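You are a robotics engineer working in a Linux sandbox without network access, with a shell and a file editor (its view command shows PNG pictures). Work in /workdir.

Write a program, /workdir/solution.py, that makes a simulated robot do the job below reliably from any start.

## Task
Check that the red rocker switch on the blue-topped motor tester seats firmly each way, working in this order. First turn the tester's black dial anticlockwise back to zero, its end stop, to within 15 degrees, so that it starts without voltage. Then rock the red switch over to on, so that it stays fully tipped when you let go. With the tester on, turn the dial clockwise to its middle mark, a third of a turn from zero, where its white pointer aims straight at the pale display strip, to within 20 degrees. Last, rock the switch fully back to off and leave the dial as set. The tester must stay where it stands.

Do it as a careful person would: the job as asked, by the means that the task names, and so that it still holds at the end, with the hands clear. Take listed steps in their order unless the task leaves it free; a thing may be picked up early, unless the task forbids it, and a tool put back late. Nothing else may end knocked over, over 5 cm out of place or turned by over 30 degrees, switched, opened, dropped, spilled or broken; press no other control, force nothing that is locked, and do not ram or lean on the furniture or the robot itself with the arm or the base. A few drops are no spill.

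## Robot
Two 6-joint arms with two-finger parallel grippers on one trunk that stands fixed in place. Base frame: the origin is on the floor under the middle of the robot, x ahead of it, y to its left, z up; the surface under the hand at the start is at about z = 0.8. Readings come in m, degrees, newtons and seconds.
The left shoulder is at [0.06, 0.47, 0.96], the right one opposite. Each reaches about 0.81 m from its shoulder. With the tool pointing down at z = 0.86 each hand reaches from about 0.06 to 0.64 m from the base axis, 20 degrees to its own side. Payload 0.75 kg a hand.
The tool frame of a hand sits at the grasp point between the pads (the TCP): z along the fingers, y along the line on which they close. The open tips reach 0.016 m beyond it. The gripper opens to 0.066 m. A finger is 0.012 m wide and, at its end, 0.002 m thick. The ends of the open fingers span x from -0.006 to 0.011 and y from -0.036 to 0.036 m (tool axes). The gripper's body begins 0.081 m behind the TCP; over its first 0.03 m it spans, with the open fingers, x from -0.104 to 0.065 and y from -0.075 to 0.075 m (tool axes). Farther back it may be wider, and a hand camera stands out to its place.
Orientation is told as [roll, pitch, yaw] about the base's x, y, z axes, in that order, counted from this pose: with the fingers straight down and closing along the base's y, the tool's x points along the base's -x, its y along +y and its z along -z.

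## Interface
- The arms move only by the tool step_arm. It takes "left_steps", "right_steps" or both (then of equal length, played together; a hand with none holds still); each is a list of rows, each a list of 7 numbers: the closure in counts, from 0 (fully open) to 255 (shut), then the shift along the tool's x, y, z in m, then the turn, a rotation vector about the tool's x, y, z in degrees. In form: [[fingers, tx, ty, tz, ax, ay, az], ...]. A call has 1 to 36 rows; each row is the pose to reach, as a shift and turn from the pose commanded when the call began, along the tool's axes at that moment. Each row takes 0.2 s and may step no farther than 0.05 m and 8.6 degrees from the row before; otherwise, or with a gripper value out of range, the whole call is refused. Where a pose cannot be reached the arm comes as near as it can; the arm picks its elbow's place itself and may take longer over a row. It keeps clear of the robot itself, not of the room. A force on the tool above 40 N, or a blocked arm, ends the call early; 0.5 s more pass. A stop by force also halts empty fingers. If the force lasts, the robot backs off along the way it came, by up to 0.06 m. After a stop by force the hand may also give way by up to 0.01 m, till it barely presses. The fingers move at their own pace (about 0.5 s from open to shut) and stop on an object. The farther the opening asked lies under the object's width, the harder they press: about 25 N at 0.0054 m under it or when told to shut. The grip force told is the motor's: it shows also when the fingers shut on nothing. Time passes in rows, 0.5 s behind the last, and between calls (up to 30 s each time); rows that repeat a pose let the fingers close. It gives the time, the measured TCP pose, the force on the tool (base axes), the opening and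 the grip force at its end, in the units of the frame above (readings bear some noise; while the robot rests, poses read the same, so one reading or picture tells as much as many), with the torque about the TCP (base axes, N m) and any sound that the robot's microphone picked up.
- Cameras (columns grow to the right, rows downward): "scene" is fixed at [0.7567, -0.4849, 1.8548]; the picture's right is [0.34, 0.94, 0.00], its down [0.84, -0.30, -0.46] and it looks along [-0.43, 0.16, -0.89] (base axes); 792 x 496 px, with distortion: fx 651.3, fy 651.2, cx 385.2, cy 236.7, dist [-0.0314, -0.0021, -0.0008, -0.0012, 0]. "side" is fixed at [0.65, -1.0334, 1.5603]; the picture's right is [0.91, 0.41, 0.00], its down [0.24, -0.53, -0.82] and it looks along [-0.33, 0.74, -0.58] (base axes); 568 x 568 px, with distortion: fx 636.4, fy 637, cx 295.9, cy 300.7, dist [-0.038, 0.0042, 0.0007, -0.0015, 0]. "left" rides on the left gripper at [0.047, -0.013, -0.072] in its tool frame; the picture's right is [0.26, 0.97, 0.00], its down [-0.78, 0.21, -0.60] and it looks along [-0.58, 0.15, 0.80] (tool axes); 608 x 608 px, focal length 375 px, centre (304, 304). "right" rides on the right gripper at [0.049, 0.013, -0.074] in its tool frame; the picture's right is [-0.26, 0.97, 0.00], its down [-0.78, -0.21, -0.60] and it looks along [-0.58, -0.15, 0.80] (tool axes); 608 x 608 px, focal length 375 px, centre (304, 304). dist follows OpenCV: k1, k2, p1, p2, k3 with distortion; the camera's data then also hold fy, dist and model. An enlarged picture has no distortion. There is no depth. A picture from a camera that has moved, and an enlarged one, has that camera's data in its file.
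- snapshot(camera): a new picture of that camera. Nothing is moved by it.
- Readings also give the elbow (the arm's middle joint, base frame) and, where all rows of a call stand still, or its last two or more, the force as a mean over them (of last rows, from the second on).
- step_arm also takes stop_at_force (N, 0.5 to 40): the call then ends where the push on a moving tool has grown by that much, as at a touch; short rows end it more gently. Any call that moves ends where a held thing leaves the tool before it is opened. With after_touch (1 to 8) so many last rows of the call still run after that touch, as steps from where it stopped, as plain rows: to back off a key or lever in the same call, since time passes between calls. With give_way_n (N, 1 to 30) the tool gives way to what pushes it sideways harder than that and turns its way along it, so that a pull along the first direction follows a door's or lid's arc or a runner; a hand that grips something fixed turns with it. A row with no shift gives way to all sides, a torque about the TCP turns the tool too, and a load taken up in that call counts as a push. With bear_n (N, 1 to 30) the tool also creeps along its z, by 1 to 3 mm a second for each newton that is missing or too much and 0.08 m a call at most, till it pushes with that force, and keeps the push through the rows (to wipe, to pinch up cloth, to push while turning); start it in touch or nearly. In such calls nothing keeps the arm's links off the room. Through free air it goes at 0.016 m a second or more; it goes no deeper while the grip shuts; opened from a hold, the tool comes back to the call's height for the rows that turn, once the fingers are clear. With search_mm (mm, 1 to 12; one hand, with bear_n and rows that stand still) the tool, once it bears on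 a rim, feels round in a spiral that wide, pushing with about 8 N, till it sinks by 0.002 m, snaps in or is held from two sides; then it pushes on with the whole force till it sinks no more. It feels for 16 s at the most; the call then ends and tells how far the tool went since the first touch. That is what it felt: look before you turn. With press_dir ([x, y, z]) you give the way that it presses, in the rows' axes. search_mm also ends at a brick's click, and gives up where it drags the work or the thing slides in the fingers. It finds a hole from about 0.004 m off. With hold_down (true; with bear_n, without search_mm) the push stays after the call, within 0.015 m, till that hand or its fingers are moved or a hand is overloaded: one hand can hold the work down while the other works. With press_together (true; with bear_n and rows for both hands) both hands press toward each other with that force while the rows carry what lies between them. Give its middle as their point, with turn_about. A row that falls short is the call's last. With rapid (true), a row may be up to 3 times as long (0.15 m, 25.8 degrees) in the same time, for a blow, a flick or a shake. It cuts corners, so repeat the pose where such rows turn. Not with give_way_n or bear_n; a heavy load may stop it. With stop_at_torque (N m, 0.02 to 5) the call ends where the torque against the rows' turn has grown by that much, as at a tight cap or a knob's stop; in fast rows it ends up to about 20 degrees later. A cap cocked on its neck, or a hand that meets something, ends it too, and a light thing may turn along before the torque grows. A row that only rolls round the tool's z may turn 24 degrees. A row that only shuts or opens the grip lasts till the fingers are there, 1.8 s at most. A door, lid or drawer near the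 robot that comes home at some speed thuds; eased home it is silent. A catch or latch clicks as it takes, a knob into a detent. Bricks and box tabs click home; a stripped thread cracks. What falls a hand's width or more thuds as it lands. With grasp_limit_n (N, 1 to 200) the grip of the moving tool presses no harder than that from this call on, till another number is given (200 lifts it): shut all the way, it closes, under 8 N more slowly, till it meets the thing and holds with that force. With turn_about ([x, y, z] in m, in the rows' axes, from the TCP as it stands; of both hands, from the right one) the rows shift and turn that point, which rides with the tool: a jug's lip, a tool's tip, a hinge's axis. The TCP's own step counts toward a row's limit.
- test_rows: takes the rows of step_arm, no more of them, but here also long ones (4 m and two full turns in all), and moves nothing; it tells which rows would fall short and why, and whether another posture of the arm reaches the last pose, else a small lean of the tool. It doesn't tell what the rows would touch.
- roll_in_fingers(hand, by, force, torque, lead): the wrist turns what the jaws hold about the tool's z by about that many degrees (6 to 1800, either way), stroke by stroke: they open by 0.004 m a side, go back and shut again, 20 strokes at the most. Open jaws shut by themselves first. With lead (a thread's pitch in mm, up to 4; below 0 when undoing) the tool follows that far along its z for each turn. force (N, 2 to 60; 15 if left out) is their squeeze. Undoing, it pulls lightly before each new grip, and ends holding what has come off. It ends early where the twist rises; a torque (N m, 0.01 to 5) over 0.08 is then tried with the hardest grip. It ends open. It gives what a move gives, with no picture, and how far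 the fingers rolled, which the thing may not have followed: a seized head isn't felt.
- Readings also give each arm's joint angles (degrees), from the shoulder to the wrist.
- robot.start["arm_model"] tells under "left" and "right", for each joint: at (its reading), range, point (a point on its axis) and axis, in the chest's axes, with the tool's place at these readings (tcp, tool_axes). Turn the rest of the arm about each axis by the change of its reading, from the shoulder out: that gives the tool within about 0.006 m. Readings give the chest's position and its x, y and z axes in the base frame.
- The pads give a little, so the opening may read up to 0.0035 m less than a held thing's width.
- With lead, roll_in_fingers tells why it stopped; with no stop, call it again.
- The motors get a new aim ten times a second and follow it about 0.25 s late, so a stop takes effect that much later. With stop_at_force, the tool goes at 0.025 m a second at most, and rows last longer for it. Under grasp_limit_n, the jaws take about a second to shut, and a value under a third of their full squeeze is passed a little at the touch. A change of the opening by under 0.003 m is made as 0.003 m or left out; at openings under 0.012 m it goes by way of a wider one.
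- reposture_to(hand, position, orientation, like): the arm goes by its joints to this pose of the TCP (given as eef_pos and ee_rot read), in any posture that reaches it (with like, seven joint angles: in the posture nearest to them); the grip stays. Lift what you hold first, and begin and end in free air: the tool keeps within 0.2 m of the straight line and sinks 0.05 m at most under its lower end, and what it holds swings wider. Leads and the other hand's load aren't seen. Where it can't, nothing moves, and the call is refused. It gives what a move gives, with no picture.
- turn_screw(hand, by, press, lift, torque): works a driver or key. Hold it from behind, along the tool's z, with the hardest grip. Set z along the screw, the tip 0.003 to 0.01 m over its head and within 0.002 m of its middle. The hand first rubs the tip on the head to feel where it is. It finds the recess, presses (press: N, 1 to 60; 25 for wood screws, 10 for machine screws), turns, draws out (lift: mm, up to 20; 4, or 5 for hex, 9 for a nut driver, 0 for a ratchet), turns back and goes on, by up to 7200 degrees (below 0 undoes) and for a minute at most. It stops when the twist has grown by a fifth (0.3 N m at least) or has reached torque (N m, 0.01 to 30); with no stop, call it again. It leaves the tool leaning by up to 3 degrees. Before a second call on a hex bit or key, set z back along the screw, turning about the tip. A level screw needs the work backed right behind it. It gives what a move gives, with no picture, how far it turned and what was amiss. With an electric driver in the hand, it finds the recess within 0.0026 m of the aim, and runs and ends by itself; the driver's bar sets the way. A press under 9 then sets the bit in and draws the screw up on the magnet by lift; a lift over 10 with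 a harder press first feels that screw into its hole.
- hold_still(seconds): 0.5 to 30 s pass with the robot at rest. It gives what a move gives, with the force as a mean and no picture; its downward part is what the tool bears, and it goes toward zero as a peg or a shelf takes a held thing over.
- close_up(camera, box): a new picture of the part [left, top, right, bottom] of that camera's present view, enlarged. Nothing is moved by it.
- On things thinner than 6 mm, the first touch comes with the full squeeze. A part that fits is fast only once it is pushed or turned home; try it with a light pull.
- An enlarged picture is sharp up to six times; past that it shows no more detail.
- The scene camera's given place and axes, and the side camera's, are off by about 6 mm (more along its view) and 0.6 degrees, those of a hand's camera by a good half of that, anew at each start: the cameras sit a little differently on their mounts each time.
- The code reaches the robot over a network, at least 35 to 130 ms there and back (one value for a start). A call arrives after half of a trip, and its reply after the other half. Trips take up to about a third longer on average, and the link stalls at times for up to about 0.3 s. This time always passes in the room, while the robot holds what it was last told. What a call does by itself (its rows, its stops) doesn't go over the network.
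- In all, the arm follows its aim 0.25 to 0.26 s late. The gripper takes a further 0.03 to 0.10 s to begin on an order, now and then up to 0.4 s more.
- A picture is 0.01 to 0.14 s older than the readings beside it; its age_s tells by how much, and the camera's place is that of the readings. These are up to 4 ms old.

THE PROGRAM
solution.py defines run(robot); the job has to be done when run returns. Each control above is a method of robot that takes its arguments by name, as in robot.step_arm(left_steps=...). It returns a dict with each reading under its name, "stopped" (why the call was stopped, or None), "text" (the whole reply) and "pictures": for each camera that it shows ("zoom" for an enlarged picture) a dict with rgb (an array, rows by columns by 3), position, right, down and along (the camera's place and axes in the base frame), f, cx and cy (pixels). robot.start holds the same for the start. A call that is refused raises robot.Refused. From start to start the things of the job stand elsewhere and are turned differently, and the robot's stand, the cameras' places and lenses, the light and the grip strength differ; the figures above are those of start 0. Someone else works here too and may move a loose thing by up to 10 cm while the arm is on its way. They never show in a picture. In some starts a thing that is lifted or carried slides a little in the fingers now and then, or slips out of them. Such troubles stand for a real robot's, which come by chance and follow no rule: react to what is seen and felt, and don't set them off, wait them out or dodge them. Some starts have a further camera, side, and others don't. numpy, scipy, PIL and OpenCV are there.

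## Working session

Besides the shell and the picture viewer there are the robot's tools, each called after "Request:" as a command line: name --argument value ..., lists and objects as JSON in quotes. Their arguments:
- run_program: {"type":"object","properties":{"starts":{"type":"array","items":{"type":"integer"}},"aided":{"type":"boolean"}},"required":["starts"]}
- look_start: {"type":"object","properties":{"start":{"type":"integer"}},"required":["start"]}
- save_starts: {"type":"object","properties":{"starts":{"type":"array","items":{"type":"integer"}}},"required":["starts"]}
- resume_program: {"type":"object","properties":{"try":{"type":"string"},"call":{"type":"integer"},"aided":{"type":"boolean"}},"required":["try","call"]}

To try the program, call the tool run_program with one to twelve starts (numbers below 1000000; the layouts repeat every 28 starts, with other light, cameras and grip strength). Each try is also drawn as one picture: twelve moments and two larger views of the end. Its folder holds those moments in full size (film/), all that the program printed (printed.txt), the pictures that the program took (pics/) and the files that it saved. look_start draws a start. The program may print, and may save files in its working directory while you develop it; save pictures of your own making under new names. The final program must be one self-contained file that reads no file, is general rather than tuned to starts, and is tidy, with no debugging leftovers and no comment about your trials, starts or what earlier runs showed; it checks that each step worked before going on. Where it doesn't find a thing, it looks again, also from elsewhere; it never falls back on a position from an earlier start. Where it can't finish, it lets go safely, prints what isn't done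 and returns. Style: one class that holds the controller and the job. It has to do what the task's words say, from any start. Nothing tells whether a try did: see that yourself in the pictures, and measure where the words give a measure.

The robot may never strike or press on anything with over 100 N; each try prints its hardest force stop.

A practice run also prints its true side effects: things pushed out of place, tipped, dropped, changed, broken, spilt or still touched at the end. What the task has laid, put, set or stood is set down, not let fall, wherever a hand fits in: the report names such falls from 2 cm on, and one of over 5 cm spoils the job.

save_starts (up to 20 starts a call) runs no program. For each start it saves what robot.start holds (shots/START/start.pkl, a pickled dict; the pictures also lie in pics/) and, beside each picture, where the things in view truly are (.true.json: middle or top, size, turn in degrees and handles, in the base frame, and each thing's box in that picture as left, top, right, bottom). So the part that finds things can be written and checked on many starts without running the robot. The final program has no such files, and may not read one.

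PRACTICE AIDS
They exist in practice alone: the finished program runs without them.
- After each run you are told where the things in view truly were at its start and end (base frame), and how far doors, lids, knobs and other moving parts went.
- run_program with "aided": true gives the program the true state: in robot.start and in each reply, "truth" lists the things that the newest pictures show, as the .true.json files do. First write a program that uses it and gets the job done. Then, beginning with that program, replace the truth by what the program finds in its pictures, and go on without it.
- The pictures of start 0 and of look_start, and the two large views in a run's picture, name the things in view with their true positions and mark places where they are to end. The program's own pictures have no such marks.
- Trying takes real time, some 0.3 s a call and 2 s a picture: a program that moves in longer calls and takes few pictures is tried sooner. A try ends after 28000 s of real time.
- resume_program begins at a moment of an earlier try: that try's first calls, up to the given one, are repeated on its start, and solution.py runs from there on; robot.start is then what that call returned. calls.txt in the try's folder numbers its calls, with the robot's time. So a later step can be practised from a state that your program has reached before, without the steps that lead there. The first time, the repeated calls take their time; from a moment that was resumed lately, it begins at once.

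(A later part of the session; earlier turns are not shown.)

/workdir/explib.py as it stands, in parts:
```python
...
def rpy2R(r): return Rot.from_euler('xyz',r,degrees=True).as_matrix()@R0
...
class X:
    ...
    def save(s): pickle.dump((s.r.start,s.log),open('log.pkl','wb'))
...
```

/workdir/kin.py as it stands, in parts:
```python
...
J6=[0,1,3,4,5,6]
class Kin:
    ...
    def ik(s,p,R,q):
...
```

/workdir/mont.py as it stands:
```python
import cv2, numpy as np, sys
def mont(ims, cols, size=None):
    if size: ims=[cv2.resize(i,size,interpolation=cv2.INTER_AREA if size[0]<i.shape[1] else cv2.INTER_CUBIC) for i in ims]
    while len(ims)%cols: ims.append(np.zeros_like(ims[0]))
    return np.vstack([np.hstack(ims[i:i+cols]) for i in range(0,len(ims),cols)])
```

Request:
run_program --starts '[9]' --aided true

```text
start 9: the program ran to its end; ended at 79 s after 78 calls; force stops 0; side effects: none; picture: runs/005_start9/film.png
truly, at the start (base frame, m): volts dial middle [0.608, -0.115, 0.861], turned to 60.0 degrees (shut 0.0, open 240.0); tester power switch middle [0.604, -0.059, 0.855], turned to -12.0 degrees (shut -12.0, open 12.0); motor tester middle [0.63, -0.12, 0.829], turned -90.0 degrees; left bench drawer middle [0.41, -0.109, 0.691], slid to 0.0 (shut 0.0, open 0.33)
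truly, at the end (base frame, m): volts dial middle [0.608, -0.115, 0.861], turned to 60.0 degrees (shut 0.0, open 240.0); tester power switch middle [0.604, -0.059, 0.855], turned to -12.0 degrees (shut -12.0, open 12.0); motor tester middle [0.63, -0.12, 0.829], turned -90.0 degrees; motor tester cord middle [0.748, 0.032, 0.808]; motor tester plug middle [0.853, 0.05, 0.878], turned -90.0 degrees; plotter mains plug middle [0.912, -0.05, 0.937], turned -90.0 degrees; left bench drawer middle [0.41, -0.109, 0.691], slid to 0.0 (shut 0.0, open 0.33); motor lead plug middle [0.599, -0.425, 0.806], turned 90.0 degrees; motor lead middle [0.718, -0.446, 0.803]; distilled water bottle middle [0.885, -0.42, 0.874], turned -90.0 degrees; left mount screw middle [0.734, -0.528, 0.908], turned -90.0 degrees; star screwdriver middle [0.535, -0.566, 0.813], turned 0.0 degrees; rear mount screw middle [0.771, -0.536, 0.908], turned -90.0 degrees; motor pulley middle [0.74, -0.55, 0.92], turned to -0.0 degrees (shut 0.0, open 360.0)
truly, parts that move: volts dial turns from 0 (shut) to 240 (open) degrees: 60 at the start, 60 to 60 on the way, 60 at the end; tester power switch turns from -12 (shut) to 12 (open) degrees: -12 at the start, -12 to -12 on the way, -12 at the end; left bench drawer slides from 0 (shut) to 330 (open) mm: 0 at the start, 0 to 0 on the way, 0 at the end; motor pulley turns from 0 (shut) to 360 (open) degrees: -0 at the start, -0 to -0 on the way, -0 at the end
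4  -0.6 -20.5] deg [-0.9  1.8  0.1] F [-14.1, -8.5, -7.2] T [0.11, -0.37, -0.11] w 0.0661 q [30.2, 44.2, 0.0, 45.1, 9.8, 64.3, -19.8] None ['right']
dh30 t 71.3 cmd [ 0.5996 -0.1204  0.9813] err mm [ -2.5   0.1 -11. ] deg [-0.5  0.8 -0.3] F [-24.8, -12.0, -6.4] T [0.01, -0.25, -0.11] w 0.0661 q [28.0, 46.9, 0.0, 38.6, 17.3, 70.9, -36.8] None []
snap t 71.3 cmd [ 0.5996 -0.1204  0.9813] err mm [ -2.5   0.1 -11. ] deg [-0.5  0.8 -0.3] F [-24.8, -12.0, -6.4] T [0.01, -0.25, -0.11] w 0.0661 q [28.0, 46.9, 0.0, 38.6, 17.3, 70.9, -36.8] None ['right']
dh0 t 73.6 cmd [ 0.5996 -0.1204  0.9813] err mm [ -0.2  -2.4 -33. ] deg [-1.7  2.7 -0.1] F [-1.6, -0.9, -6.6] T [0.24, -0.21, 0.04] w 0.0661 q [32.7, 44.1, 0.0, 47.3, 0.1, 61.8, -0.1] None []
snap t 73.6 cmd [ 0.5996 -0.1204  0.9813] err mm [ -0.2  -2.4 -33. ] deg [-1.7  2.7 -0.1] F [-1.6, -0.9, -6.6] T [0.24, -0.21, 0.04] w 0.0661 q [32.7, 44.1, 0.0, 47.3, 0.1, 61.8, -0.1] None ['right']
g100 t 74.9 cmd [ 0.5996 -0.1204  0.9813] err mm [ -0.4  -2.  -32.5] deg [-1.5  2.7 -0.1] F [17.3, 10.6, -0.2] T [-0.23, 0.2, 0.0] w 0.04 q [32.7, 44.0, 0.0, 47.4, 0.2, 61.8, -0.1] None []
snap t 74.9 cmd [ 0.5996 -0.1204  0.9813] err mm [ -0.4  -2.  -32.5] deg [-1.5  2.7 -0.1] F [17.3, 10.6, -0.2] T [-0.23, 0.2, 0.0] w 0.04 q [32.7, 44.0, 0.0, 47.4, 0.2, 61.8, -0.1] None ['right']
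g130 t 76.3 cmd [ 0.5996 -0.1204  0.9813] err mm [ -0.8  -2.7 -32.3] deg [-1.8  2.8 -0. ] F [-5.6, -4.5, -7.8] T [0.26, -0.27, 0.03] w 0.0319 q [32.8, 44.0, 0.0, 47.3, 0.0, 62.0, -0.1] None []
snap t 76.3 cmd [ 0.5996 -0.1204  0.9813] err mm [ -0.8  -2.7 -32.3] deg [-1.8  2.8 -0. ] F [-5.6, -4.5, -7.8] T [0.26, -0.27, 0.03] w 0.0319 q [32.8, 44.0, 0.0, 47.3, 0.0, 62.0, -0.1] None ['right']
g160 t 77.6 cmd [ 0.5996 -0.1204  0.9813] err mm [ -1.   -2.2 -31.5] deg [-1.7  2.7 -0.1] F [4.0, 2.0, -3.3] T [-0.11, 0.08, -0.01] w 0.0249 q [32.8, 44.0, 0.0, 47.3, 0.2, 62.0, -0.1] None []
snap t 77.6 cmd [ 0.5996 -0.1204  0.9813] err mm [ -1.   -2.2 -31.5] deg [-1.7  2.7 -0.1] F [4.0, 2.0, -3.3] T [-0.11, 0.08, -0.01] w 0.0249 q [32.8, 44.0, 0.0, 47.3, 0.2, 62.0, -0.1] None ['right']
g255 t 79.0 cmd [ 0.5996 -0.1204  0.9813] err mm [ -0.7  -2.3 -30.7] deg [-1.7  2.7 -0. ] F [-8.9, -5.9, -8.2] T [0.28, -0.29, 0.02] w 0.0 q [32.8, 43.9, 0.0, 47.2, 0.0, 62.1, -0.1] None []
snap t 79.0 cmd [ 0.5996 -0.1204  0.9813] err mm [ -0.7  -2.3 -30.7] deg [-1.7  2.7 -0. ] F [-8.9, -5.9, -8.2] T [0.28, -0.29, 0.02] w 0.0 q [32.8, 43.9, 0.0, 47.2, 0.0, 62.1, -0.1] None ['right']
```

```bash
cd /workdir; cat > an1.py <<'E'
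import pickle,sys
from kin import *
np.set_printoptions(suppress=True,linewidth=200,precision=2)
st,log=pickle.load(open(sys.argv[1]+'/log.pkl','rb'))
K=Kin(st); qp=K.at
for tag,p,R,o in log:
    if tag in('snap','zoom'): continue
    q=np.array(o['right_joint angles'])[J6]
    q=K.ik(np.array(o['right_eef_pos']),rpy2R(o['right_ee_rot']),q) if len(sys.argv)>2 else q
    qc=K.ik(p,R,q)
    print(f'{tag:8s}',o['t'],'q',q,'cmd-q',qc-q,'F',o['right_ft_force']); qp=q
E
python3 an1.py runs/005_start9; ls runs/005_start9/pics | grep zoom
```

```text
repos    1.8 q [33.7 26.2 62.6 -0.3 77.8  0.9] cmd-q [-0.27 -0.14 -1.24  0.17 -0.18 -0.45] F [-18.1, -11.4, -6.4]
base     4.0 q [33.1 41.9 47.7 -0.2 62.   0. ] cmd-q [-0.15 -0.36 -0.98  0.19 -0.21 -0.03] F [-25.4, -14.7, -4.6]
a1       5.0 q [33.9 43.1 46.5  0.7 62.9  0.8] cmd-q [ 0.05 -0.56 -0.78  0.29 -0.11  0.17] F [-25.2, -17.9, -7.7]
a2       6.0 q [35.1 44.  45.5  1.6 63.7  2.1] cmd-q [-0.15 -0.46 -0.78  0.39  0.09 -0.13] F [-26.3, -18.3, -6.9]
hold     7.6 q [35.1 44.1 45.2  1.7 63.9  2.1] cmd-q [-0.15 -0.56 -0.48  0.29 -0.11 -0.13] F [-23.3, -16.5, -5.9]
hold     11.2 q [35.1 44.2 45.   1.7 64.   2.1] cmd-q [-0.15 -0.66 -0.28  0.29 -0.21 -0.13] F [-18.0, -12.3, -3.1]
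a2.2     12.1 q [35.2 44.2 45.   2.  64.   2.1] cmd-q [-0.05 -0.46 -0.48  0.19 -0.01  0.07] F [-6.5, -4.9, 0.6]
a2.4     12.9 q [35.2 44.4 45.   2.2 64.   2.1] cmd-q [ 0.15 -0.46 -0.68  0.19  0.19  0.27] F [-17.5, -11.9, -2.7]
a2.5     13.7 q [35.3 44.4 44.9  2.5 64.   2.2] cmd-q [ 0.15 -0.36 -0.68 -0.01  0.29  0.27] F [-12.2, -8.2, -1.2]
hold     15.3 q [35.3 44.4 44.9  2.6 64.   2.2] cmd-q [ 0.15 -0.36 -0.68 -0.11  0.29  0.27] F [-10.8, -7.6, -1.1]
hold     18.9 q [35.3 44.5 44.8  2.6 64.   2.2] cmd-q [ 0.15 -0.46 -0.58 -0.11  0.29  0.27] F [-12.3, -9.6, -2.0]
a2       19.8 q [34.9 44.6 44.8  2.4 64.   1.7] cmd-q [ 0.05 -1.06 -0.08 -0.41 -0.21  0.27] F [-3.3, -1.6, 1.1]
a1.5     20.6 q [34.4 44.6 45.2  1.8 63.5  1.5] cmd-q [ 0.05 -1.56  0.02 -0.31 -0.21 -0.03] F [13.6, 10.0, 5.0]
a1       21.4 q [33.9 44.6 45.3  1.3 63.5  0.9] cmd-q [ 0.05 -2.06  0.42 -0.31 -0.71  0.07] F [16.0, 10.9, 3.6]
a0.5     22.2 q [33.3 44.5 45.9  1.  62.9  0.2] cmd-q [ 0.15 -2.46  0.32 -0.51 -0.61  0.27] F [15.5, 10.1, 1.2]
a0       23.1 q [32.9 44.5 46.1  0.4 62.5 -0.3] cmd-q [ 0.05 -2.96  0.62 -0.41 -0.71  0.27] F [22.2, 15.6, 3.3]
a-0.5    24.1 q [32.4 44.4 46.3 -0.4 62.  -0.7] cmd-q [ 0.05 -3.36  0.92 -0.11 -0.71  0.17] F [27.0, 16.9, 1.6]
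a-1      24.9 q [32.  43.9 46.7 -0.7 61.5 -1.1] cmd-q [-0.05 -3.36  1.02 -0.31 -0.71  0.07] F [30.0, 19.3, 4.4]
a-2      25.8 q [31.  42.9 47.6 -1.8 60.9 -1.9] cmd-q [-0.05 -3.36  1.12 -0.21 -1.11 -0.13] F [30.9, 18.1, 5.5]
hold     27.4 q [31.  42.7 48.  -1.9 60.5 -1.9] cmd-q [-0.05 -3.16  0.72 -0.11 -0.71 -0.13] F [28.0, 17.1, 3.2]
hold     31.0 q [31.  42.5 48.2 -1.9 60.5 -1.9] cmd-q [-0.05 -2.96  0.52 -0.11 -0.71 -0.13] F [22.2, 13.4, 2.0]
a-2.2    31.9 q [30.7 42.5 48.2 -1.9 60.3 -2.1] cmd-q [ 0.05 -3.16  0.72 -0.31 -0.71 -0.13] F [28.8, 17.0, 4.2]
a-2.4    32.7 q [30.5 42.  48.8 -2.  59.9 -2.2] cmd-q [ 0.05 -2.86  0.32 -0.41 -0.51 -0.23] F [27.5, 17.0, 3.8]
a-2.5    33.5 q [30.5 42.  48.8 -2.6 59.9 -2.2] cmd-q [-0.05 -2.96  0.42  0.09 -0.61 -0.33] F [13.2, 7.3, -3.4]
hold     35.1 q [30.5 42.  48.8 -2.7 59.9 -2.2] cmd-q [-0.05 -2.96  0.42  0.19 -0.61 -0.33] F [12.3, 6.9, -2.2]
hold     38.7 q [30.5 41.9 48.8 -2.7 60.  -2.2] cmd-q [-0.05 -2.86  0.42  0.19 -0.71 -0.33] F [11.3, 6.7, -1.9]
a-2      39.6 q [30.7 41.8 49.  -2.1 59.8 -2.4] cmd-q [ 0.25 -2.26 -0.28  0.09 -0.01  0.37] F [26.9, 15.5, 3.5]
a-1.5    40.4 q [31.2 41.8 49.1 -1.7 60.1 -1.9] cmd-q [ 0.25 -1.76 -0.88  0.19  0.19  0.37] F [-0.8, -1.6, -4.3]
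a-1      41.2 q [31.7 41.8 48.5 -1.  60.9 -1.4] cmd-q [ 0.25 -1.26 -0.78 -0.01 -0.11  0.37] F [-17.3, -11.5, -7.6]
a-0.5    42.0 q [32.4 41.8 48.1 -0.9 61.3 -0.7] cmd-q [ 0.05 -0.76 -0.88  0.39 -0.01  0.17] F [-21.4, -15.0, -8.1]
a0       42.8 q [32.9 41.8 47.9 -0.4 61.6 -0.1] cmd-q [ 0.05 -0.26 -1.18  0.39  0.19  0.07] F [-15.7, -10.9, -3.9]
a0.5     43.6 q [33.3 42.2 47.5  0.4 61.9  0.2] cmd-q [ 0.15 -0.16 -1.28  0.09  0.39  0.27] F [-25.8, -16.8, -7.2]
a1       44.5 q [33.8 42.9 46.6  0.8 62.8  0.9] cmd-q [ 0.15 -0.36 -0.88  0.19 -0.01  0.07] F [-26.4, -18.2, -7.0]
a2       45.5 q [34.8 43.9 45.5  1.8 63.8  1.9] cmd-q [ 0.15 -0.36 -0.78  0.19 -0.01  0.07] F [-26.3, -19.2, -6.9]
hold     47.1 q [34.8 44.1 45.2  1.9 64.   1.9] cmd-q [ 0.15 -0.56 -0.48  0.09 -0.21  0.07] F [-11.9, -8.7, -1.5]
hold     50.7 q [34.9 44.1 45.1  1.9 64.   1.9] cmd-q [ 0.05 -0.56 -0.38  0.09 -0.21  0.07] F [-9.1, -6.5, -2.1]
roll-30  53.0 q [ 33.1  44.1  46.6  -0.1  62.3 -29.8] cmd-q [-0.15 -2.57  0.13  0.06 -0.52 -0.22] F [24.4, 15.9, 3.6]
roll-10  54.9 q [ 33.   44.   47.   -0.1  61.9 -10.3] cmd-q [-0.05 -2.46 -0.28  0.08 -0.11  0.28] F [26.7, 17.1, 4.0]
roll10   56.6 q [33.  44.  47.  -0.4 61.9 10.1] cmd-q [-0.05 -2.46 -0.28  0.4  -0.11 -0.13] F [25.8, 16.7, 4.0]
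roll30   58.6 q [33.  43.9 47.  -0.1 61.9 30. ] cmd-q [-0.05 -2.36 -0.29  0.11 -0.11 -0.04] F [23.8, 15.3, 2.5]
roll10   60.5 q [32.9 43.9 47.4  0.  61.4 10. ] cmd-q [ 0.05 -2.36 -0.68 -0.    0.39 -0.03] F [26.9, 18.0, 4.1]
roll-10  62.2 q [ 32.9  43.9  47.4  -0.1  61.7 -10. ] cmd-q [ 0.05 -2.36 -0.68  0.08  0.09 -0.02] F [-10.2, -6.4, -8.1]
dh-30    64.7 q [ 37.9  47.5  37.8 -17.5  71.4  36.7] cmd-q [ 0.18 -0.14 -1.82 -0.07  0.83  0.14] F [-27.8, -21.9, -8.6]
dh-15    66.2 q [ 35.9  45.9  44.2 -10.2  64.6  20.2] cmd-q [-0.24 -3.02  0.09  0.49 -0.2  -0.55] F [29.9, 22.0, 4.1]
dh0      67.8 q [33.2 44.3 47.  -0.5 61.8  0.4] cmd-q [-0.25 -2.76 -0.28  0.49 -0.01 -0.43] F [26.6, 18.7, 3.0]
dh15     69.5 q [ 30.2  44.2  45.1   9.8  64.3 -19.8] cmd-q [ 0.05 -1.33 -0.8  -0.12  0.09  0.08] F [-14.1, -8.5, -7.2]
dh30     71.3 q [ 28.   46.9  38.6  17.3  70.9 -36.8] cmd-q [-0.17  0.44 -2.58  0.25  1.31 -0.12] F [-24.8, -12.0, -6.4]
dh0      73.6 q [32.7 44.1 47.3  0.1 61.8 -0.1] cmd-q [ 0.25 -2.56 -0.58 -0.11 -0.01  0.07] F [-1.6, -0.9, -6.6]
g100     74.9 q [32.7 44.  47.4  0.2 61.8 -0.1] cmd-q [ 0.25 -2.46 -0.68 -0.21 -0.01  0.07] F [17.3, 10.6, -0.2]
g130     76.3 q [32.8 44.  47.3  0.  62.  -0.1] cmd-q [ 0.15 -2.46 -0.58 -0.01 -0.21  0.07] F [-5.6, -4.5, -7.8]
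g160     77.6 q [32.8 44.  47.3  0.2 62.  -0.1] cmd-q [ 0.15 -2.46 -0.58 -0.21 -0.21  0.07] F [4.0, 2.0, -3.3]
g255     79.0 q [32.8 43.9 47.2  0.  62.1 -0.1] cmd-q [ 0.15 -2.36 -0.48 -0.01 -0.31  0.07] F [-8.9, -5.9, -8.2]
001_zoom.json
001_zoom.png
002_zoom.json
002_zoom.png
003_zoom.json
003_zoom.png
```

```bash
cd /workdir; python3 an1.py runs/005_start9 ik | cut -d'F' -f1 | sed -n '3,33p;45,50p'; cat > rect.py <<'E'
import pickle,sys,cv2,numpy as np
st,log=pickle.load(open('runs/005_start9/log.pkl','rb'))
Z=[o['pictures']['zoom'] for t,p,R,o in log if t=='zoom']
def rect(c,z,cx,cy,res=0.0001,W=1800,H=1400):
    u,v=np.meshgrid(np.arange(W)-W/2,np.arange(H)-H/2)
    P=np.stack([cx-v*res,cy-u*res,np.full(u.shape,z)],-1)-c['position']
    d=P@c['along']
    return cv2.remap(c['rgb'],(c['cx']+c['f']*(P@c['right'])/d).astype('f4'),(c['cy']+c['f']*(P@c['down'])/d).astype('f4'),cv2.INTER_CUBIC)
if __name__=='__main__':
    for c in Z: print(c['f'],c['rgb'].shape)
    a=rect(Z[0],0.852,0.63,-0.12); b=rect(Z[1],0.852,0.63,-0.12)
    a[:500]=b[:500]
    cv2.imwrite('view/rect.png',a[...,::-1])
    cv2.imwrite('view/a.png',cv2.resize(a[...,::-1],None,fx=.6,fy=.6,interpolation=cv2.INTER_AREA))
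E
python3 rect.py
```

```text
a1       5.0 q [33.88 43.18 46.31  0.79 62.94  0.72] cmd-q [ 0.08 -0.64 -0.59  0.19 -0.15  0.25] 
a2       6.0 q [35.07 43.97 45.58  1.53 63.61  2.1 ] cmd-q [-0.12 -0.43 -0.86  0.46  0.18 -0.13] 
hold     7.6 q [35.04 44.11 45.25  1.77 63.89  1.97] cmd-q [-0.09 -0.57 -0.53  0.22 -0.1  -0.  ] 
hold     11.2 q [35.05 44.15 45.15  1.76 63.84  1.98] cmd-q [-0.1  -0.61 -0.43  0.23 -0.05 -0.01] 
a2.2     12.1 q [35.15 44.35 44.75  1.99 64.13  2.07] cmd-q [ 0.01 -0.61 -0.23  0.2  -0.14  0.1 ] 
a2.4     12.9 q [35.27 44.51 44.81  2.22 64.09  2.17] cmd-q [ 0.08 -0.57 -0.49  0.16  0.1   0.2 ] 
a2.5     13.7 q [35.31 44.5  44.81  2.49 64.09  2.18] cmd-q [ 0.15 -0.46 -0.59 -0.    0.2   0.29] 
hold     15.3 q [35.29 44.5  44.84  2.61 64.05  2.11] cmd-q [ 0.16 -0.46 -0.62 -0.12  0.24  0.36] 
hold     18.9 q [35.31 44.59 44.78  2.6  64.03  2.13] cmd-q [ 0.14 -0.55 -0.56 -0.11  0.26  0.34] 
a2       19.8 q [34.95 44.67 44.69  2.39 64.07  1.81] cmd-q [ 0.01 -1.13  0.03 -0.4  -0.28  0.16] 
a1.5     20.6 q [34.47 44.56 45.24  1.67 63.47  1.59] cmd-q [-0.02 -1.52 -0.02 -0.18 -0.18 -0.12] 
a1       21.4 q [33.96 44.63 45.21  1.29 63.48  0.86] cmd-q [-0.01 -2.09  0.51 -0.3  -0.69  0.12] 
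a0.5     22.2 q [33.34 44.6  45.81  1.08 62.93  0.12] cmd-q [ 0.11 -2.56  0.41 -0.6  -0.64  0.35] 
a0       23.1 q [32.89 44.52 46.13  0.45 62.4  -0.27] cmd-q [ 0.06 -2.98  0.59 -0.47 -0.61  0.24] 
a-0.5    24.1 q [32.45 44.47 46.2  -0.41 62.07 -0.7 ] cmd-q [ 0.   -3.43  1.02 -0.1  -0.78  0.17] 
a-1      24.9 q [32.   43.99 46.59 -0.74 61.54 -1.11] cmd-q [-0.04 -3.45  1.13 -0.27 -0.75  0.08] 
a-2      25.8 q [31.04 43.   47.43 -1.87 60.93 -1.83] cmd-q [-0.09 -3.46  1.29 -0.14 -1.14 -0.2 ] 
hold     27.4 q [30.98 42.86 47.73 -1.78 60.66 -2.  ] cmd-q [-0.02 -3.32  0.99 -0.23 -0.87 -0.03] 
hold     31.0 q [31.   42.52 48.25 -1.91 60.37 -1.91] cmd-q [-0.05 -2.98  0.47 -0.1  -0.58 -0.12] 
a-2.2    31.9 q [30.73 42.56 48.12 -1.87 60.35 -2.17] cmd-q [ 0.03 -3.22  0.8  -0.35 -0.76 -0.06] 
a-2.4    32.7 q [30.52 42.14 48.69 -1.98 59.99 -2.27] cmd-q [ 0.03 -3.    0.43 -0.44 -0.6  -0.16] 
a-2.5    33.5 q [30.53 42.09 48.75 -2.62 59.94 -2.2 ] cmd-q [-0.08 -3.05  0.47  0.11 -0.65 -0.33] 
hold     35.1 q [30.56 42.07 48.7  -2.75 60.01 -2.12] cmd-q [-0.11 -3.03  0.52  0.24 -0.72 -0.41] 
hold     38.7 q [30.53 41.95 48.68 -2.72 60.05 -2.16] cmd-q [-0.07 -2.91  0.54  0.21 -0.76 -0.37] 
a-2      39.6 q [30.68 41.86 49.05 -2.07 59.8  -2.44] cmd-q [ 0.28 -2.32 -0.33  0.05 -0.01  0.41] 
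a-1.5    40.4 q [31.25 41.94 48.89 -1.7  60.23 -1.79] cmd-q [ 0.21 -1.9  -0.67  0.19  0.06  0.26] 
a-1      41.2 q [31.78 41.88 48.48 -1.06 60.85 -1.3 ] cmd-q [ 0.17 -1.34 -0.76  0.05 -0.06  0.27] 
a-0.5    42.0 q [32.39 41.85 48.16 -0.82 61.22 -0.72] cmd-q [ 0.07 -0.81 -0.94  0.31  0.07  0.19] 
a0       42.8 q [32.98 41.95 47.66 -0.45 61.74 -0.03] cmd-q [-0.02 -0.41 -0.94  0.44  0.05  0.  ] 
a0.5     43.6 q [33.27 42.26 47.38  0.37 62.01  0.28] cmd-q [ 0.18 -0.22 -1.16  0.12  0.28  0.19] 
a1       44.5 q [33.88 42.98 46.48  0.69 62.87  0.95] cmd-q [ 0.07 -0.44 -0.76  0.3  -0.08  0.02] 
dh0      67.8 q [33.2  44.37 46.87 -0.44 61.82  0.34] cmd-q [-0.24 -2.83 -0.15  0.43 -0.03 -0.37] 
dh15     69.5 q [ 30.23  44.28  45.02   9.82  64.29 -19.81] cmd-q [ 0.02 -1.41 -0.72 -0.14  0.1   0.09] 
dh30     71.3 q [ 28.03  47.07  38.38  17.37  70.94 -36.81] cmd-q [-0.2   0.27 -2.36  0.18  1.27 -0.11] 
dh0      73.6 q [32.75 44.19 47.17  0.14 61.89 -0.17] cmd-q [ 0.21 -2.65 -0.45 -0.15 -0.1   0.14] 
g100     74.9 q [32.77 44.11 47.27  0.19 61.78 -0.08] cmd-q [ 0.18 -2.57 -0.55 -0.2   0.01  0.05] 
g130     76.3 q [32.77 44.07 47.23  0.06 62.05 -0.19] cmd-q [ 0.18 -2.53 -0.51 -0.07 -0.26  0.16] 
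3703.1 (498, 792, 3)
3700.8 (498, 792, 3)
2391.9 (498, 792, 3)
```

View /workdir/view/a.png

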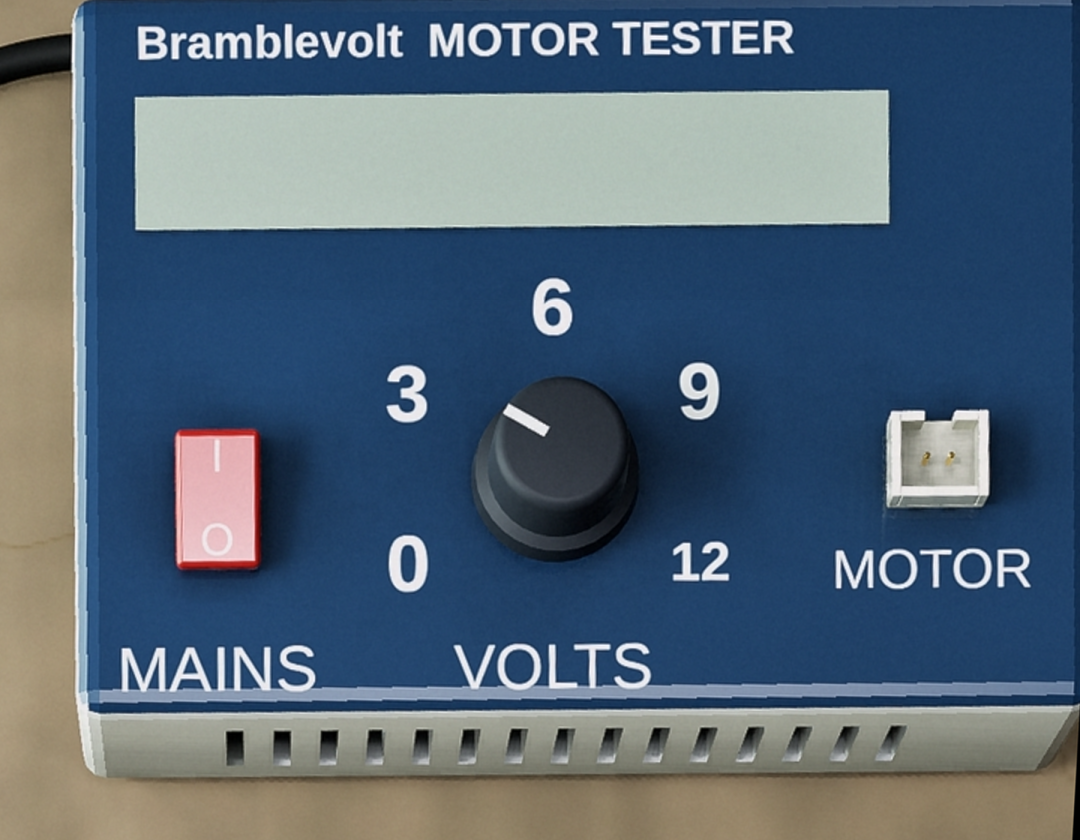

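```bash
cd /workdir; cat > meas.py <<'E'
from rect import *
from scipy import ndimage as ni
def rect2(c,z,cx,cy,yaw,res=0.0001,W=1900,H=1400):
    u,v=np.meshgrid(np.arange(W)-W/2,np.arange(H)-H/2)
    X=-v*res;Y=-u*res; C,S=np.cos(yaw),np.sin(yaw)
    P=np.stack([cx+C*X-S*Y,cy+S*X+C*Y,np.full(u.shape,z)],-1)-c['position']
    d=P@c['along']
    return cv2.remap(c['rgb'],(c['cx']+c['f']*(P@c['right'])/d).astype('f4'),(c['cy']+c['f']*(P@c['down'])/d).astype('f4'),cv2.INTER_CUBIC)
yaw=np.radians(0.53)
a=rect2(Z[0],0.852,0.63,-0.12,yaw); b=rect2(Z[1],0.852,0.63,-0.12,yaw); a[:500]=b[:500]
g=a[...,0].astype(float)
m=g>150
lab,n=ni.label(m)
for i,s in enumerate(ni.find_objects(lab)):
    if (lab[s]==i+1).sum()>300 and s[0].start<1170:
        print('rows',s[0].start,s[0].stop,'cols',s[1].start,s[1].stop,'area',(lab[s]==i+1).sum(), 'stroke',round(2*np.percentile(ni.distance_transform_edt(np.pad(lab[s]==i+1,1))[1:-1,1:-1][lab[s]==i+1],95),1))
cv2.imwrite('view/rect.png',a[...,::-1])
for c in (300,900,1500): print(np.nonzero(np.diff((g[120:420,c]>110).astype(int)))[0]+120)
for r in (180,360): print(np.nonzero(np.diff((g[r,200:1700]>110).astype(int)))[0]+200)
E
python3 meas.py
```

```text
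rows 0 1400 cols 0 1835 area 304256 stroke 136.0
rows 36 93 cols 531 543 area 613 stroke 12.0
rows 37 93 cols 484 523 area 1248 stroke 12.0
rows 37 92 cols 685 697 area 602 stroke 12.0
rows 38 93 cols 287 334 area 1751 stroke 12.0
rows 38 93 cols 773 828 area 1995 stroke 12.6
rows 38 93 cols 837 891 area 1483 stroke 11.3
rows 38 92 cols 893 939 area 921 stroke 12.0
rows 38 93 cols 1077 1124 area 926 stroke 12.0
rows 38 93 cols 1128 1172 area 1376 stroke 12.0
rows 38 93 cols 1226 1272 area 905 stroke 12.0
rows 38 93 cols 1277 1322 area 1378 stroke 11.3
rows 38 92 cols 1329 1378 area 1566 stroke 12.0
rows 39 92 cols 943 996 area 1451 stroke 10.8
rows 39 93 cols 1004 1053 area 1555 stroke 11.7
rows 39 92 cols 1176 1222 area 1348 stroke 10.1
rows 41 93 cols 702 727 area 674 stroke 10.8
rows 50 93 cols 342 366 area 584 stroke 12.0
rows 50 92 cols 369 411 area 1068 stroke 10.8
rows 50 93 cols 416 475 area 1542 stroke 11.7
rows 50 93 cols 549 586 area 975 stroke 10.1
rows 50 92 cols 590 632 area 841 stroke 10.2
rows 50 93 cols 636 677 area 1012 stroke 10.8
rows 156 378 cols 279 1536 area 276930 stroke 208.0
rows 464 559 cols 940 1005 area 3741 stroke 17.9
rows 607 701 cols 695 761 area 3363 stroke 17.1
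rows 607 701 cols 1184 1248 area 3681 stroke 17.2
rows 673 727 cols 889 965 area 1492 stroke 17.9
rows 690 850 cols 1526 1698 area 20119 stroke 54.0
rows 712 940 cols 342 477 area 30029 stroke 120.0
rows 890 984 cols 696 760 area 3616 stroke 18.0
rows 906 970 cols 1218 1262 area 1541 stroke 12.2
rows 907 970 cols 1170 1213 area 1277 stroke 13.4
rows 921 987 cols 1514 1576 area 1502 stroke 8.9
rows 921 987 cols 1637 1700 area 1519 stroke 8.9
rows 922 986 cols 1441 1503 area 1909 stroke 10.0
rows 923 985 cols 1582 1634 area 822 stroke 10.0
rows 923 986 cols 1711 1764 area 1541 stroke 10.0
rows 1072 1150 cols 510 571 area 1972 stroke 10.0
rows 1073 1151 cols 876 947 area 2108 stroke 10.0
rows 1073 1151 cols 1070 1130 area 1894 stroke 10.0
rows 1074 1148 cols 247 323 area 2661 stroke 10.8
rows 1074 1148 cols 326 400 area 1805 stroke 10.2
rows 1074 1148 cols 403 517 area 2997 stroke 10.0
rows 1074 1148 cols 804 871 area 1491 stroke 10.0
rows 1075 1149 cols 959 1025 area 1175 stroke 10.2
rows 1075 1149 cols 1004 1063 area 1166 stroke 10.0
[155 377]
[154 377]
[154 377]
[ 279 1535]
[ 278 1535]
```

```bash
cd /workdir; cat > an2.py <<'E'
import pickle
from kin import *
np.set_printoptions(suppress=True,linewidth=200,precision=3)
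for i in list(range(0,40,3)):
    s=pickle.load(open(f'shots/{i}/start.pkl','rb'))
    c=s['pictures']['right']; R=rpy2R(s['right_ee_rot'])
    print(i,R.T@(c['position']-s['right_eef_pos']),R.T@c['along'],R.T@c['right'],c['f'],c['cx'],c['cy'],c.get('dist'),c['rgb'].shape,s['right_grip_width'])
E
python3 an2.py; python3 -c "
from mont import *
ims=[cv2.imread(f'shots/{i}/pics/000_right.png')[130:400,130:530] for i in range(1,13)]
cv2.imwrite('view/a.png',mont(ims,4))"
```

```text
0 [ 0.049  0.013 -0.073] [-0.577 -0.153  0.803] [-0.257  0.966  0.   ] 375.4 304.0 304.0 None (608, 608, 3) 0.0659
3 [ 0.049  0.013 -0.073] [-0.576 -0.152  0.803] [-0.256  0.967 -0.   ] 375.4 304.0 304.0 None (608, 608, 3) 0.066
6 [ 0.049  0.012 -0.073] [-0.577 -0.153  0.802] [-0.258  0.966 -0.002] 375.4 304.0 304.0 None (608, 608, 3) 0.0659
9 [ 0.049  0.013 -0.073] [-0.576 -0.153  0.803] [-0.257  0.966  0.001] 375.4 304.0 304.0 None (608, 608, 3) 0.0661
12 [ 0.049  0.012 -0.073] [-0.578 -0.153  0.802] [-0.257  0.966 -0.   ] 375.4 304.0 304.0 None (608, 608, 3) 0.0661
15 [ 0.048  0.013 -0.074] [-0.576 -0.154  0.803] [-0.257  0.967  0.001] 375.4 304.0 304.0 None (608, 608, 3) 0.066
18 [ 0.049  0.012 -0.073] [-0.578 -0.154  0.801] [-0.257  0.966 -0.   ] 375.4 304.0 304.0 None (608, 608, 3) 0.0659
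21 [ 0.049  0.012 -0.073] [-0.577 -0.153  0.802] [-0.256  0.967  0.001] 375.4 304.0 304.0 None (608, 608, 3) 0.0659
24 [ 0.048  0.013 -0.073] [-0.578 -0.153  0.802] [-0.257  0.966 -0.001] 375.4 304.0 304.0 None (608, 608, 3) 0.066
27 [ 0.048  0.013 -0.073] [-0.576 -0.153  0.803] [-0.258  0.966 -0.001] 375.4 304.0 304.0 None (608, 608, 3) 0.066
30 [ 0.048  0.013 -0.073] [-0.577 -0.152  0.802] [-0.255  0.967 -0.   ] 375.4 304.0 304.0 None (608, 608, 3) 0.0659
33 [ 0.049  0.013 -0.073] [-0.576 -0.152  0.803] [-0.256  0.967 -0.001] 375.4 304.0 304.0 None (608, 608, 3) 0.0659
36 [ 0.049  0.013 -0.073] [-0.578 -0.154  0.802] [-0.258  0.966 -0.001] 375.4 304.0 304.0 None (608, 608, 3) 0.0659
39 [ 0.048  0.013 -0.073] [-0.575 -0.154  0.804] [-0.257  0.967  0.002] 375.4 304.0 304.0 None (608, 608, 3) 0.066
```

View /workdir/view/a.png

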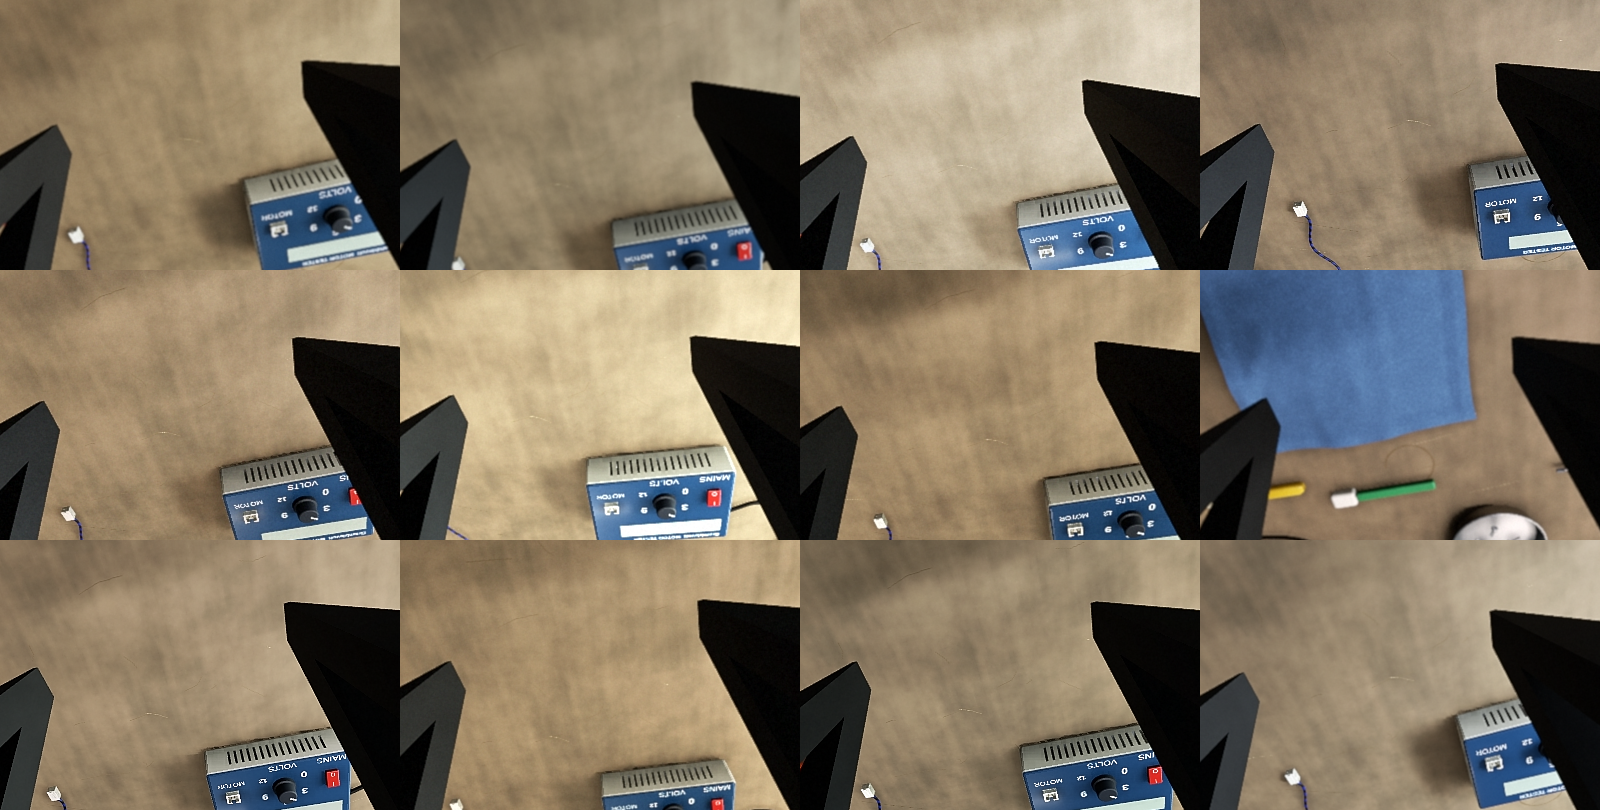

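```bash
cd /workdir; cat > an3.py <<'E'
import pickle,cv2
from kin import *
np.set_printoptions(suppress=True,linewidth=200,precision=2)
def line(pts):
    c=pts.mean(0); d=np.linalg.svd(pts-c)[2][0]; n=np.array([-d[1],d[0]]); return np.r_[n,-n@c]
def inter(a,b): x=np.cross(a,b); return x[:2]/x[2]
out=[];mount=[]
for i in range(40):
    s=pickle.load(open(f'shots/{i}/start.pkl','rb'))
    c=s['pictures']['right']; R=rpy2R(s['right_ee_rot'])
    mount.append(np.r_[R.T@(c['position']-s['right_eef_pos']),R.T@c['right'],R.T@c['down'],R.T@c['along']])
    g=cv2.GaussianBlur(c['rgb'][...,0].astype('f4'),(0,0),0.8)
    if i in(0,8,23): continue
    res=[]
    for box,seed in (((135,230,230,335),(140,320)),((400,170,490,275),(485,230))):
        sub=cv2.resize(g[box[1]:box[3],box[0]:box[2]],None,fx=4,fy=4,interpolation=cv2.INTER_LINEAR)
        dark=np.percentile(sub,12) if box[0]>300 else np.percentile(sub,22); br=np.percentile(sub,70)
        m=(sub<(dark+br)/2).astype('u1')
        cs=max(cv2.findContours(m,cv2.RETR_EXTERNAL,cv2.CHAIN_APPROX_NONE)[0],key=cv2.contourArea)
        ap=cv2.approxPolyDP(cs,7,True)[:,0]
        P=(cs[:,0]+.5)/4-.5+box[:2]; A=(ap+.5)/4-.5+box[:2]
        inner=[k for k in range(len(ap)) if 2<ap[k,0]<m.shape[1]-3 and 2<ap[k,1]<m.shape[0]-3]
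        if len(inner)!=2: res=None; break
        ks=[inner[0]-1,inner[0],inner[1],(inner[1]+1)%len(ap)] if inner[1]-inner[0]==1 else [inner[1]-1,inner[1],inner[0],inner[0]+1]
        L=[]
        for a,b in zip(ks,ks[1:]):
            d=A[b]-A[a]; l=np.linalg.norm(d); d/=l; t=(P-A[a])@d; n=np.abs((P-A[a])@[-d[1],d[0]])
            L.append(line(P[(t>4)&(t<l-4)&(n<2.5)]))
        c1,c2=inter(L[0],L[1]),inter(L[1],L[2])
        def away(l,c,o): d=np.array([-l[1],l[0]]); return c+40*d*np.sign((o-c)@d)
        q=np.array([away(L[0],c1,A[ks[0]]),c1,c2,away(L[2],c2,A[ks[3]])])
        if c1[1]>c2[1]: q=q[::-1]
        res.append(q)
    if res is not None: out.append(np.array(res))
out=np.array(out); print(len(out)); M=out.mean(0); print(M.reshape(-1,2)); print(out.std(0).reshape(-1,2))
m=np.mean(mount,0); np.set_printoptions(precision=5); print(m.reshape(4,3))
C=m[:3]; A=m[3:].reshape(3,3)
for f,y in ((0,-.033),(1,.033)):
    for u in M[f]:
        d=np.r_[(u+.5-304)/375.4,1]@A; print((C+d*(y-C[1])/d[1])*1e3, (C+d*(0.016-C[2])/d[2])*1e3)
np.save('tips.npy',out)
E
python3 an3.py
```

```text
6
[[139.46 267.29]
 [174.82 248.59]
 [190.81 279.4 ]
 [182.6  318.54]
 [460.59 189.79]
 [420.69 186.98]
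 [423.48 224.69]
 [441.99 260.14]]
[[5.32 3.77]
 [5.19 3.49]
 [4.65 3.08]
 [4.94 3.14]
 [3.9  4.86]
 [3.9  4.28]
 [3.78 3.61]
 [3.95 3.6 ]]
[[ 0.0486   0.01285 -0.07305]
 [-0.25637  0.96658  0.00004]
 [-0.77565 -0.20571 -0.5967 ]
 [-0.57675 -0.15301  0.80247]]
[ 16.42516 -33.       -2.07832] [  8.22914 -44.67773  16.     ]
[ 10.71239 -33.       16.74825] [ 11.02811 -32.61799  16.     ]
[  0.61884 -33.       16.59989] [  0.93991 -32.69323  16.     ]
[ -2.35809 -33.        2.48031] [-11.47946 -41.20602  16.     ]
[19.75957 33.      -9.90365] [ 7.92835 41.26663 16.     ]
[ 9.16427 33.      20.57623] [11.09185 32.015   16.     ]
[-1.58789 33.      20.85619] [ 1.00752 31.95786 16.     ]
[-2.96544 33.       4.19087] [-10.84916  36.081    16.     ]
```

```bash
cd /workdir; cat > gen_model.py <<'E'
import sys
k=0.1*float(sys.argv[1]); cx,cy=972.0,795.5
G=[('6',464,559,940,1005,17.5),('3',607,701,695,761,17.5),('9',607,701,1184,1248,17.5),('0',890,984,696,760,17.5),
('1',907,970,1172,1201,12.5),('2',906,970,1218,1262,12.5),
('M',922,986,1441,1503,9),('O',921,987,1514,1576,9),('T',923,985,1582,1634,9),('O',921,987,1637,1700,9),('R',923,986,1711,1764,9),
('M',1074,1148,247,323,10),('A',1074,1148,326,400,10),('I',1074,1148,407,418,10),('N',1074,1148,437,500,10),('S',1072,1150,510,571,10),
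('V',1074,1148,804,871,10),('O',1073,1151,876,947,10),('L',1075,1149,959,1008,10),('T',1075,1149,1004,1063,10),('S',1073,1151,1070,1130,10)]
print('GLYPHS=[')
for c,r0,r1,c0,c1,s in G: print(f"({c!r}, {((c0+c1)/2-cx)*k:.1f}, {(cy-(r0+r1)/2)*k:.1f}, {(c1-c0)*k:.1f}, {(r1-r0)*k:.1f}, {s*k:.1f}),")
print(']')
print(f'STRIP=({(279-cx)*k:.1f}, {(cy-378)*k:.1f}, {(1536-cx)*k:.1f}, {(cy-155)*k:.1f})')
E
python3 gen_model.py 1.0 > model.py
cat > vis.py <<'E'
import numpy as np, cv2
from scipy.spatial.transform import Rotation as Rot
from scipy.optimize import least_squares
from model import GLYPHS,STRIP
AREA=(-90,-50,100,80)
def project(cam,P):
    d=np.asarray(P)-cam['position']
    z=np.maximum(d@cam['along'],1e-3); x=d@cam['right']/z; y=d@cam['down']/z
    if cam.get('dist') is not None:
        k1,k2,p1,p2,k3=cam['dist']; r=np.minimum(x*x+y*y,1.5); s=1+r*(k1+r*(k2+r*k3))
        x,y=x*s+2*p1*x*y+p2*(r+2*x*x),y*s+p1*(r+2*y*y)+2*p2*x*y
    return np.stack([cam['cx']+cam['f']*x-.5,cam['cy']+cam.get('fy',cam['f'])*y-.5],-1)
def place(T,P): return T[0]+np.asarray(P)*1e-3@T[1].T
def flatten(cam,img,T,area,res,z=0):
    x,y=np.meshgrid(np.arange(area[0],area[2],res)+res/2,np.arange(area[3],area[1],-res)-res/2)
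    u=project(cam,place(T,np.stack([x,y,np.full(x.shape,z)],-1))).astype('f4')
    ok=(u>=0).all(-1)&(u[...,0]<=img.shape[1]-1)&(u[...,1]<=img.shape[0]-1)
    return cv2.remap(img,u[...,0],u[...,1],cv2.INTER_LINEAR,borderMode=cv2.BORDER_REPLICATE),ok
def draw_plate():
    res=.1; im=np.zeros((1300,1900),'u1')
    px=lambda x,y:(int(round((x-AREA[0])/res)),int(round((AREA[3]-y)/res)))
    for ch,x,y,w,h,s in GLYPHS:
        g=np.zeros((200,200),'u1'); cv2.putText(g,ch,(30,170),cv2.FONT_HERSHEY_SIMPLEX,6,255,1)
        r,c=np.nonzero(g); m=np.zeros_like(im)
        X=x+((c-(c.min()+c.max())/2)/max(np.ptp(c),1))*(w-s); Y=y-((r-(r.min()+r.max())/2)/np.ptp(r))*(h-s)
        for a,b in zip(X,Y): cv2.circle(im,px(a,b),int(round(s/2/res)),255,-1)
    cv2.rectangle(im,px(*STRIP[:2]),px(*STRIP[2:]),200,-1)
    return im.astype('f4')
PLATE=draw_plate()
def plate_at(res): return cv2.resize(PLATE,(int(round(190/res)),int(round(130/res))),interpolation=cv2.INTER_AREA)
PATCH=[(x,y,max(w/2+1.5,4.5),h/2+1.2) for ch,x,y,w,h,s in GLYPHS]+[(x,y,5,5) for x in STRIP[::2] for y in STRIP[1::2]]
def band(im,res):
    b=cv2.GaussianBlur(im,(0,0),.9/res)-cv2.GaussianBlur(im,(0,0),3.5/res)
    return b/np.sqrt(cv2.GaussianBlur(b*b,(0,0),5/res)+25)
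def match(cam,red,T,reach,res=.25):
    im,ok=flatten(cam,red,T,AREA,res); tp=cv2.GaussianBlur(plate_at(res),(0,0),.4/res); n=int(reach/res)
    P=[];U=[];S=[]
    for x,y,w,h in PATCH:
        c0,c1,r0,r1=(int(round(v/res)) for v in (x-w-AREA[0],x+w-AREA[0],AREA[3]-y-h,AREA[3]-y+h))
        if not ok[r0:r1,c0:c1].all(): continue
        s=cv2.matchTemplate(im[r0-n:r1+n,c0-n:c1+n],tp[r0:r1,c0:c1],cv2.TM_CCOEFF_NORMED)
        r,c=np.unravel_index(s.argmax(),s.shape)
        if s[r,c]<.6 or not(0<r<2*n and 0<c<2*n): continue
        sub=lambda a:(a[0]-a[2])/(2*(a[0]-2*a[1]+a[2])-1e-9)
        P.append((x,y,0)); S.append(s[r,c])
        U.append(project(cam,place(T,(x+(c+sub(s[r,c-1:c+2])-n)*res,y-(r+sub(s[r-1:r+2,c])-n)*res,0))))
    return np.array(P),np.array(U),np.array(S)
def moved(T,v): return T[0]+v[:3]*1e-3,Rot.from_rotvec(v[3:],degrees=True).as_matrix()@T[1]
def refine(cam,T0,sig,reaches=(5,3,1.5,1.5),start=None):
    red=cam['rgb'][...,0].astype('f4'); v=np.zeros(6) if start is None else start; T=moved(T0,v)
    for reach in reaches:
        P,U,S=match(cam,red,T,reach)
        if len(P)<4: return None
        w=((S-.45)/.35).clip(0,1)[:,None]
        for scale in (reach*2,1):
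            v=least_squares(lambda v:np.r_[(w*(project(cam,place(moved(T0,v),P))-U)/.6).ravel(),v/sig],v,loss=lambda z:rho(z,2*len(P),scale)).x
        T=moved(T0,v)
    e=np.linalg.norm(project(cam,place(T,P))-U,axis=1)
    return T,P,e,S
def rho(z,n,c):
    r=np.stack([z,np.ones_like(z),np.zeros_like(z)]); k=(1.5*c)**2; t=1+z[:n]/k
    r[:,:n]=k*np.log(t),1/t,-1/(k*t*t); return r
def coarse(cam,T,reach,turns,lifts=(0,),res=1.0):
    red=cam['rgb'][...,0].astype('f4'); tp=band(plate_at(res),res)[int(10/res):int(-8/res),int(12/res):int(-16/res)]
    best=(-1,None)
    for a in turns:
        for dz in lifts:
            eye=cam['position']-T[0]
            Ta=(T[0]+eye*dz,T[1]@Rot.from_euler('z',a,degrees=True).as_matrix())
            im,ok=flatten(cam,red,Ta,(-78-reach,-42-reach,84+reach,70+reach),res)
            s=cv2.matchTemplate(band(im,res)*ok,tp,cv2.TM_CCORR)/(tp*tp).sum()
            r,c=np.unravel_index(s.argmax(),s.shape)
            if s[r,c]>best[0]: best=(s[r,c],(place(Ta,(c*res-reach,reach-r*res,0)),Ta[1]))
    return best
E
cat > t1.py <<'E'
import pickle,json,time
from vis import *
np.set_printoptions(suppress=True,linewidth=200,precision=2)
Rz=Rot.from_euler('z',-90,degrees=True).as_matrix()
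zs=[]
for i in range(40):
    s=pickle.load(open(f'shots/{i}/start.pkl','rb')); c=s['pictures']['scene']
    D=np.array([t for t in json.load(open(f'shots/{i}/pics/000_scene.true.json'))['things'] if t['name']=='volts dial'][0]['pivot'])
    sc,T=coarse(c,(D,Rz),30,(-2,0,2))
    r=refine(c,T,np.array([50,50,50,.01,.01,5]))
    T,P,e,S=r; zs.append(T[0]-D)
    if i%4==0: print(i,round(sc,2),(T[0]-D)*1e3,len(P),np.median(e).round(2),S.mean().round(2))
print(np.mean(zs,0)*1e3,np.std(zs,0)*1e3)
cv2.imwrite('view/a.png',cv2.resize(PLATE,None,fx=.4,fy=.4,interpolation=cv2.INTER_AREA))
E
time python3 t1.py
```

```text
0 0.7 [ 8.91  6.15 -3.2 ] 13 0.26 0.82
4 0.89 [ 6.54 -0.1  -2.33] 25 0.18 0.85
8 0.88 [-4.84 -6.47  0.99] 25 0.18 0.81
12 0.87 [ 6.86  4.83 11.83] 25 0.14 0.88
16 0.77 [ 5.73 -2.14  2.35] 14 0.14 0.9
20 0.86 [ 0.41 -6.48 -7.68] 25 0.13 0.84
24 0.86 [-2.07 14.64 -0.92] 24 0.3 0.81
28 0.87 [-11.44   5.69  -6.46] 25 0.21 0.84
32 0.79 [-1.68 -5.38 -8.92] 20 0.23 0.82
36 0.66 [ -7.46 -17.04 -23.  ] 25 0.18 0.89
[ 0.67 -0.19 -6.65] [5.97 7.83 7.35][ WARN:0@7.867] global loadsave.cpp:1063 imwrite_ Unsupported depth image for selected encoder is fallbacked to CV_8U.

real	0m8.064s
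user	0m7.192s
sys	0m1.268s
```

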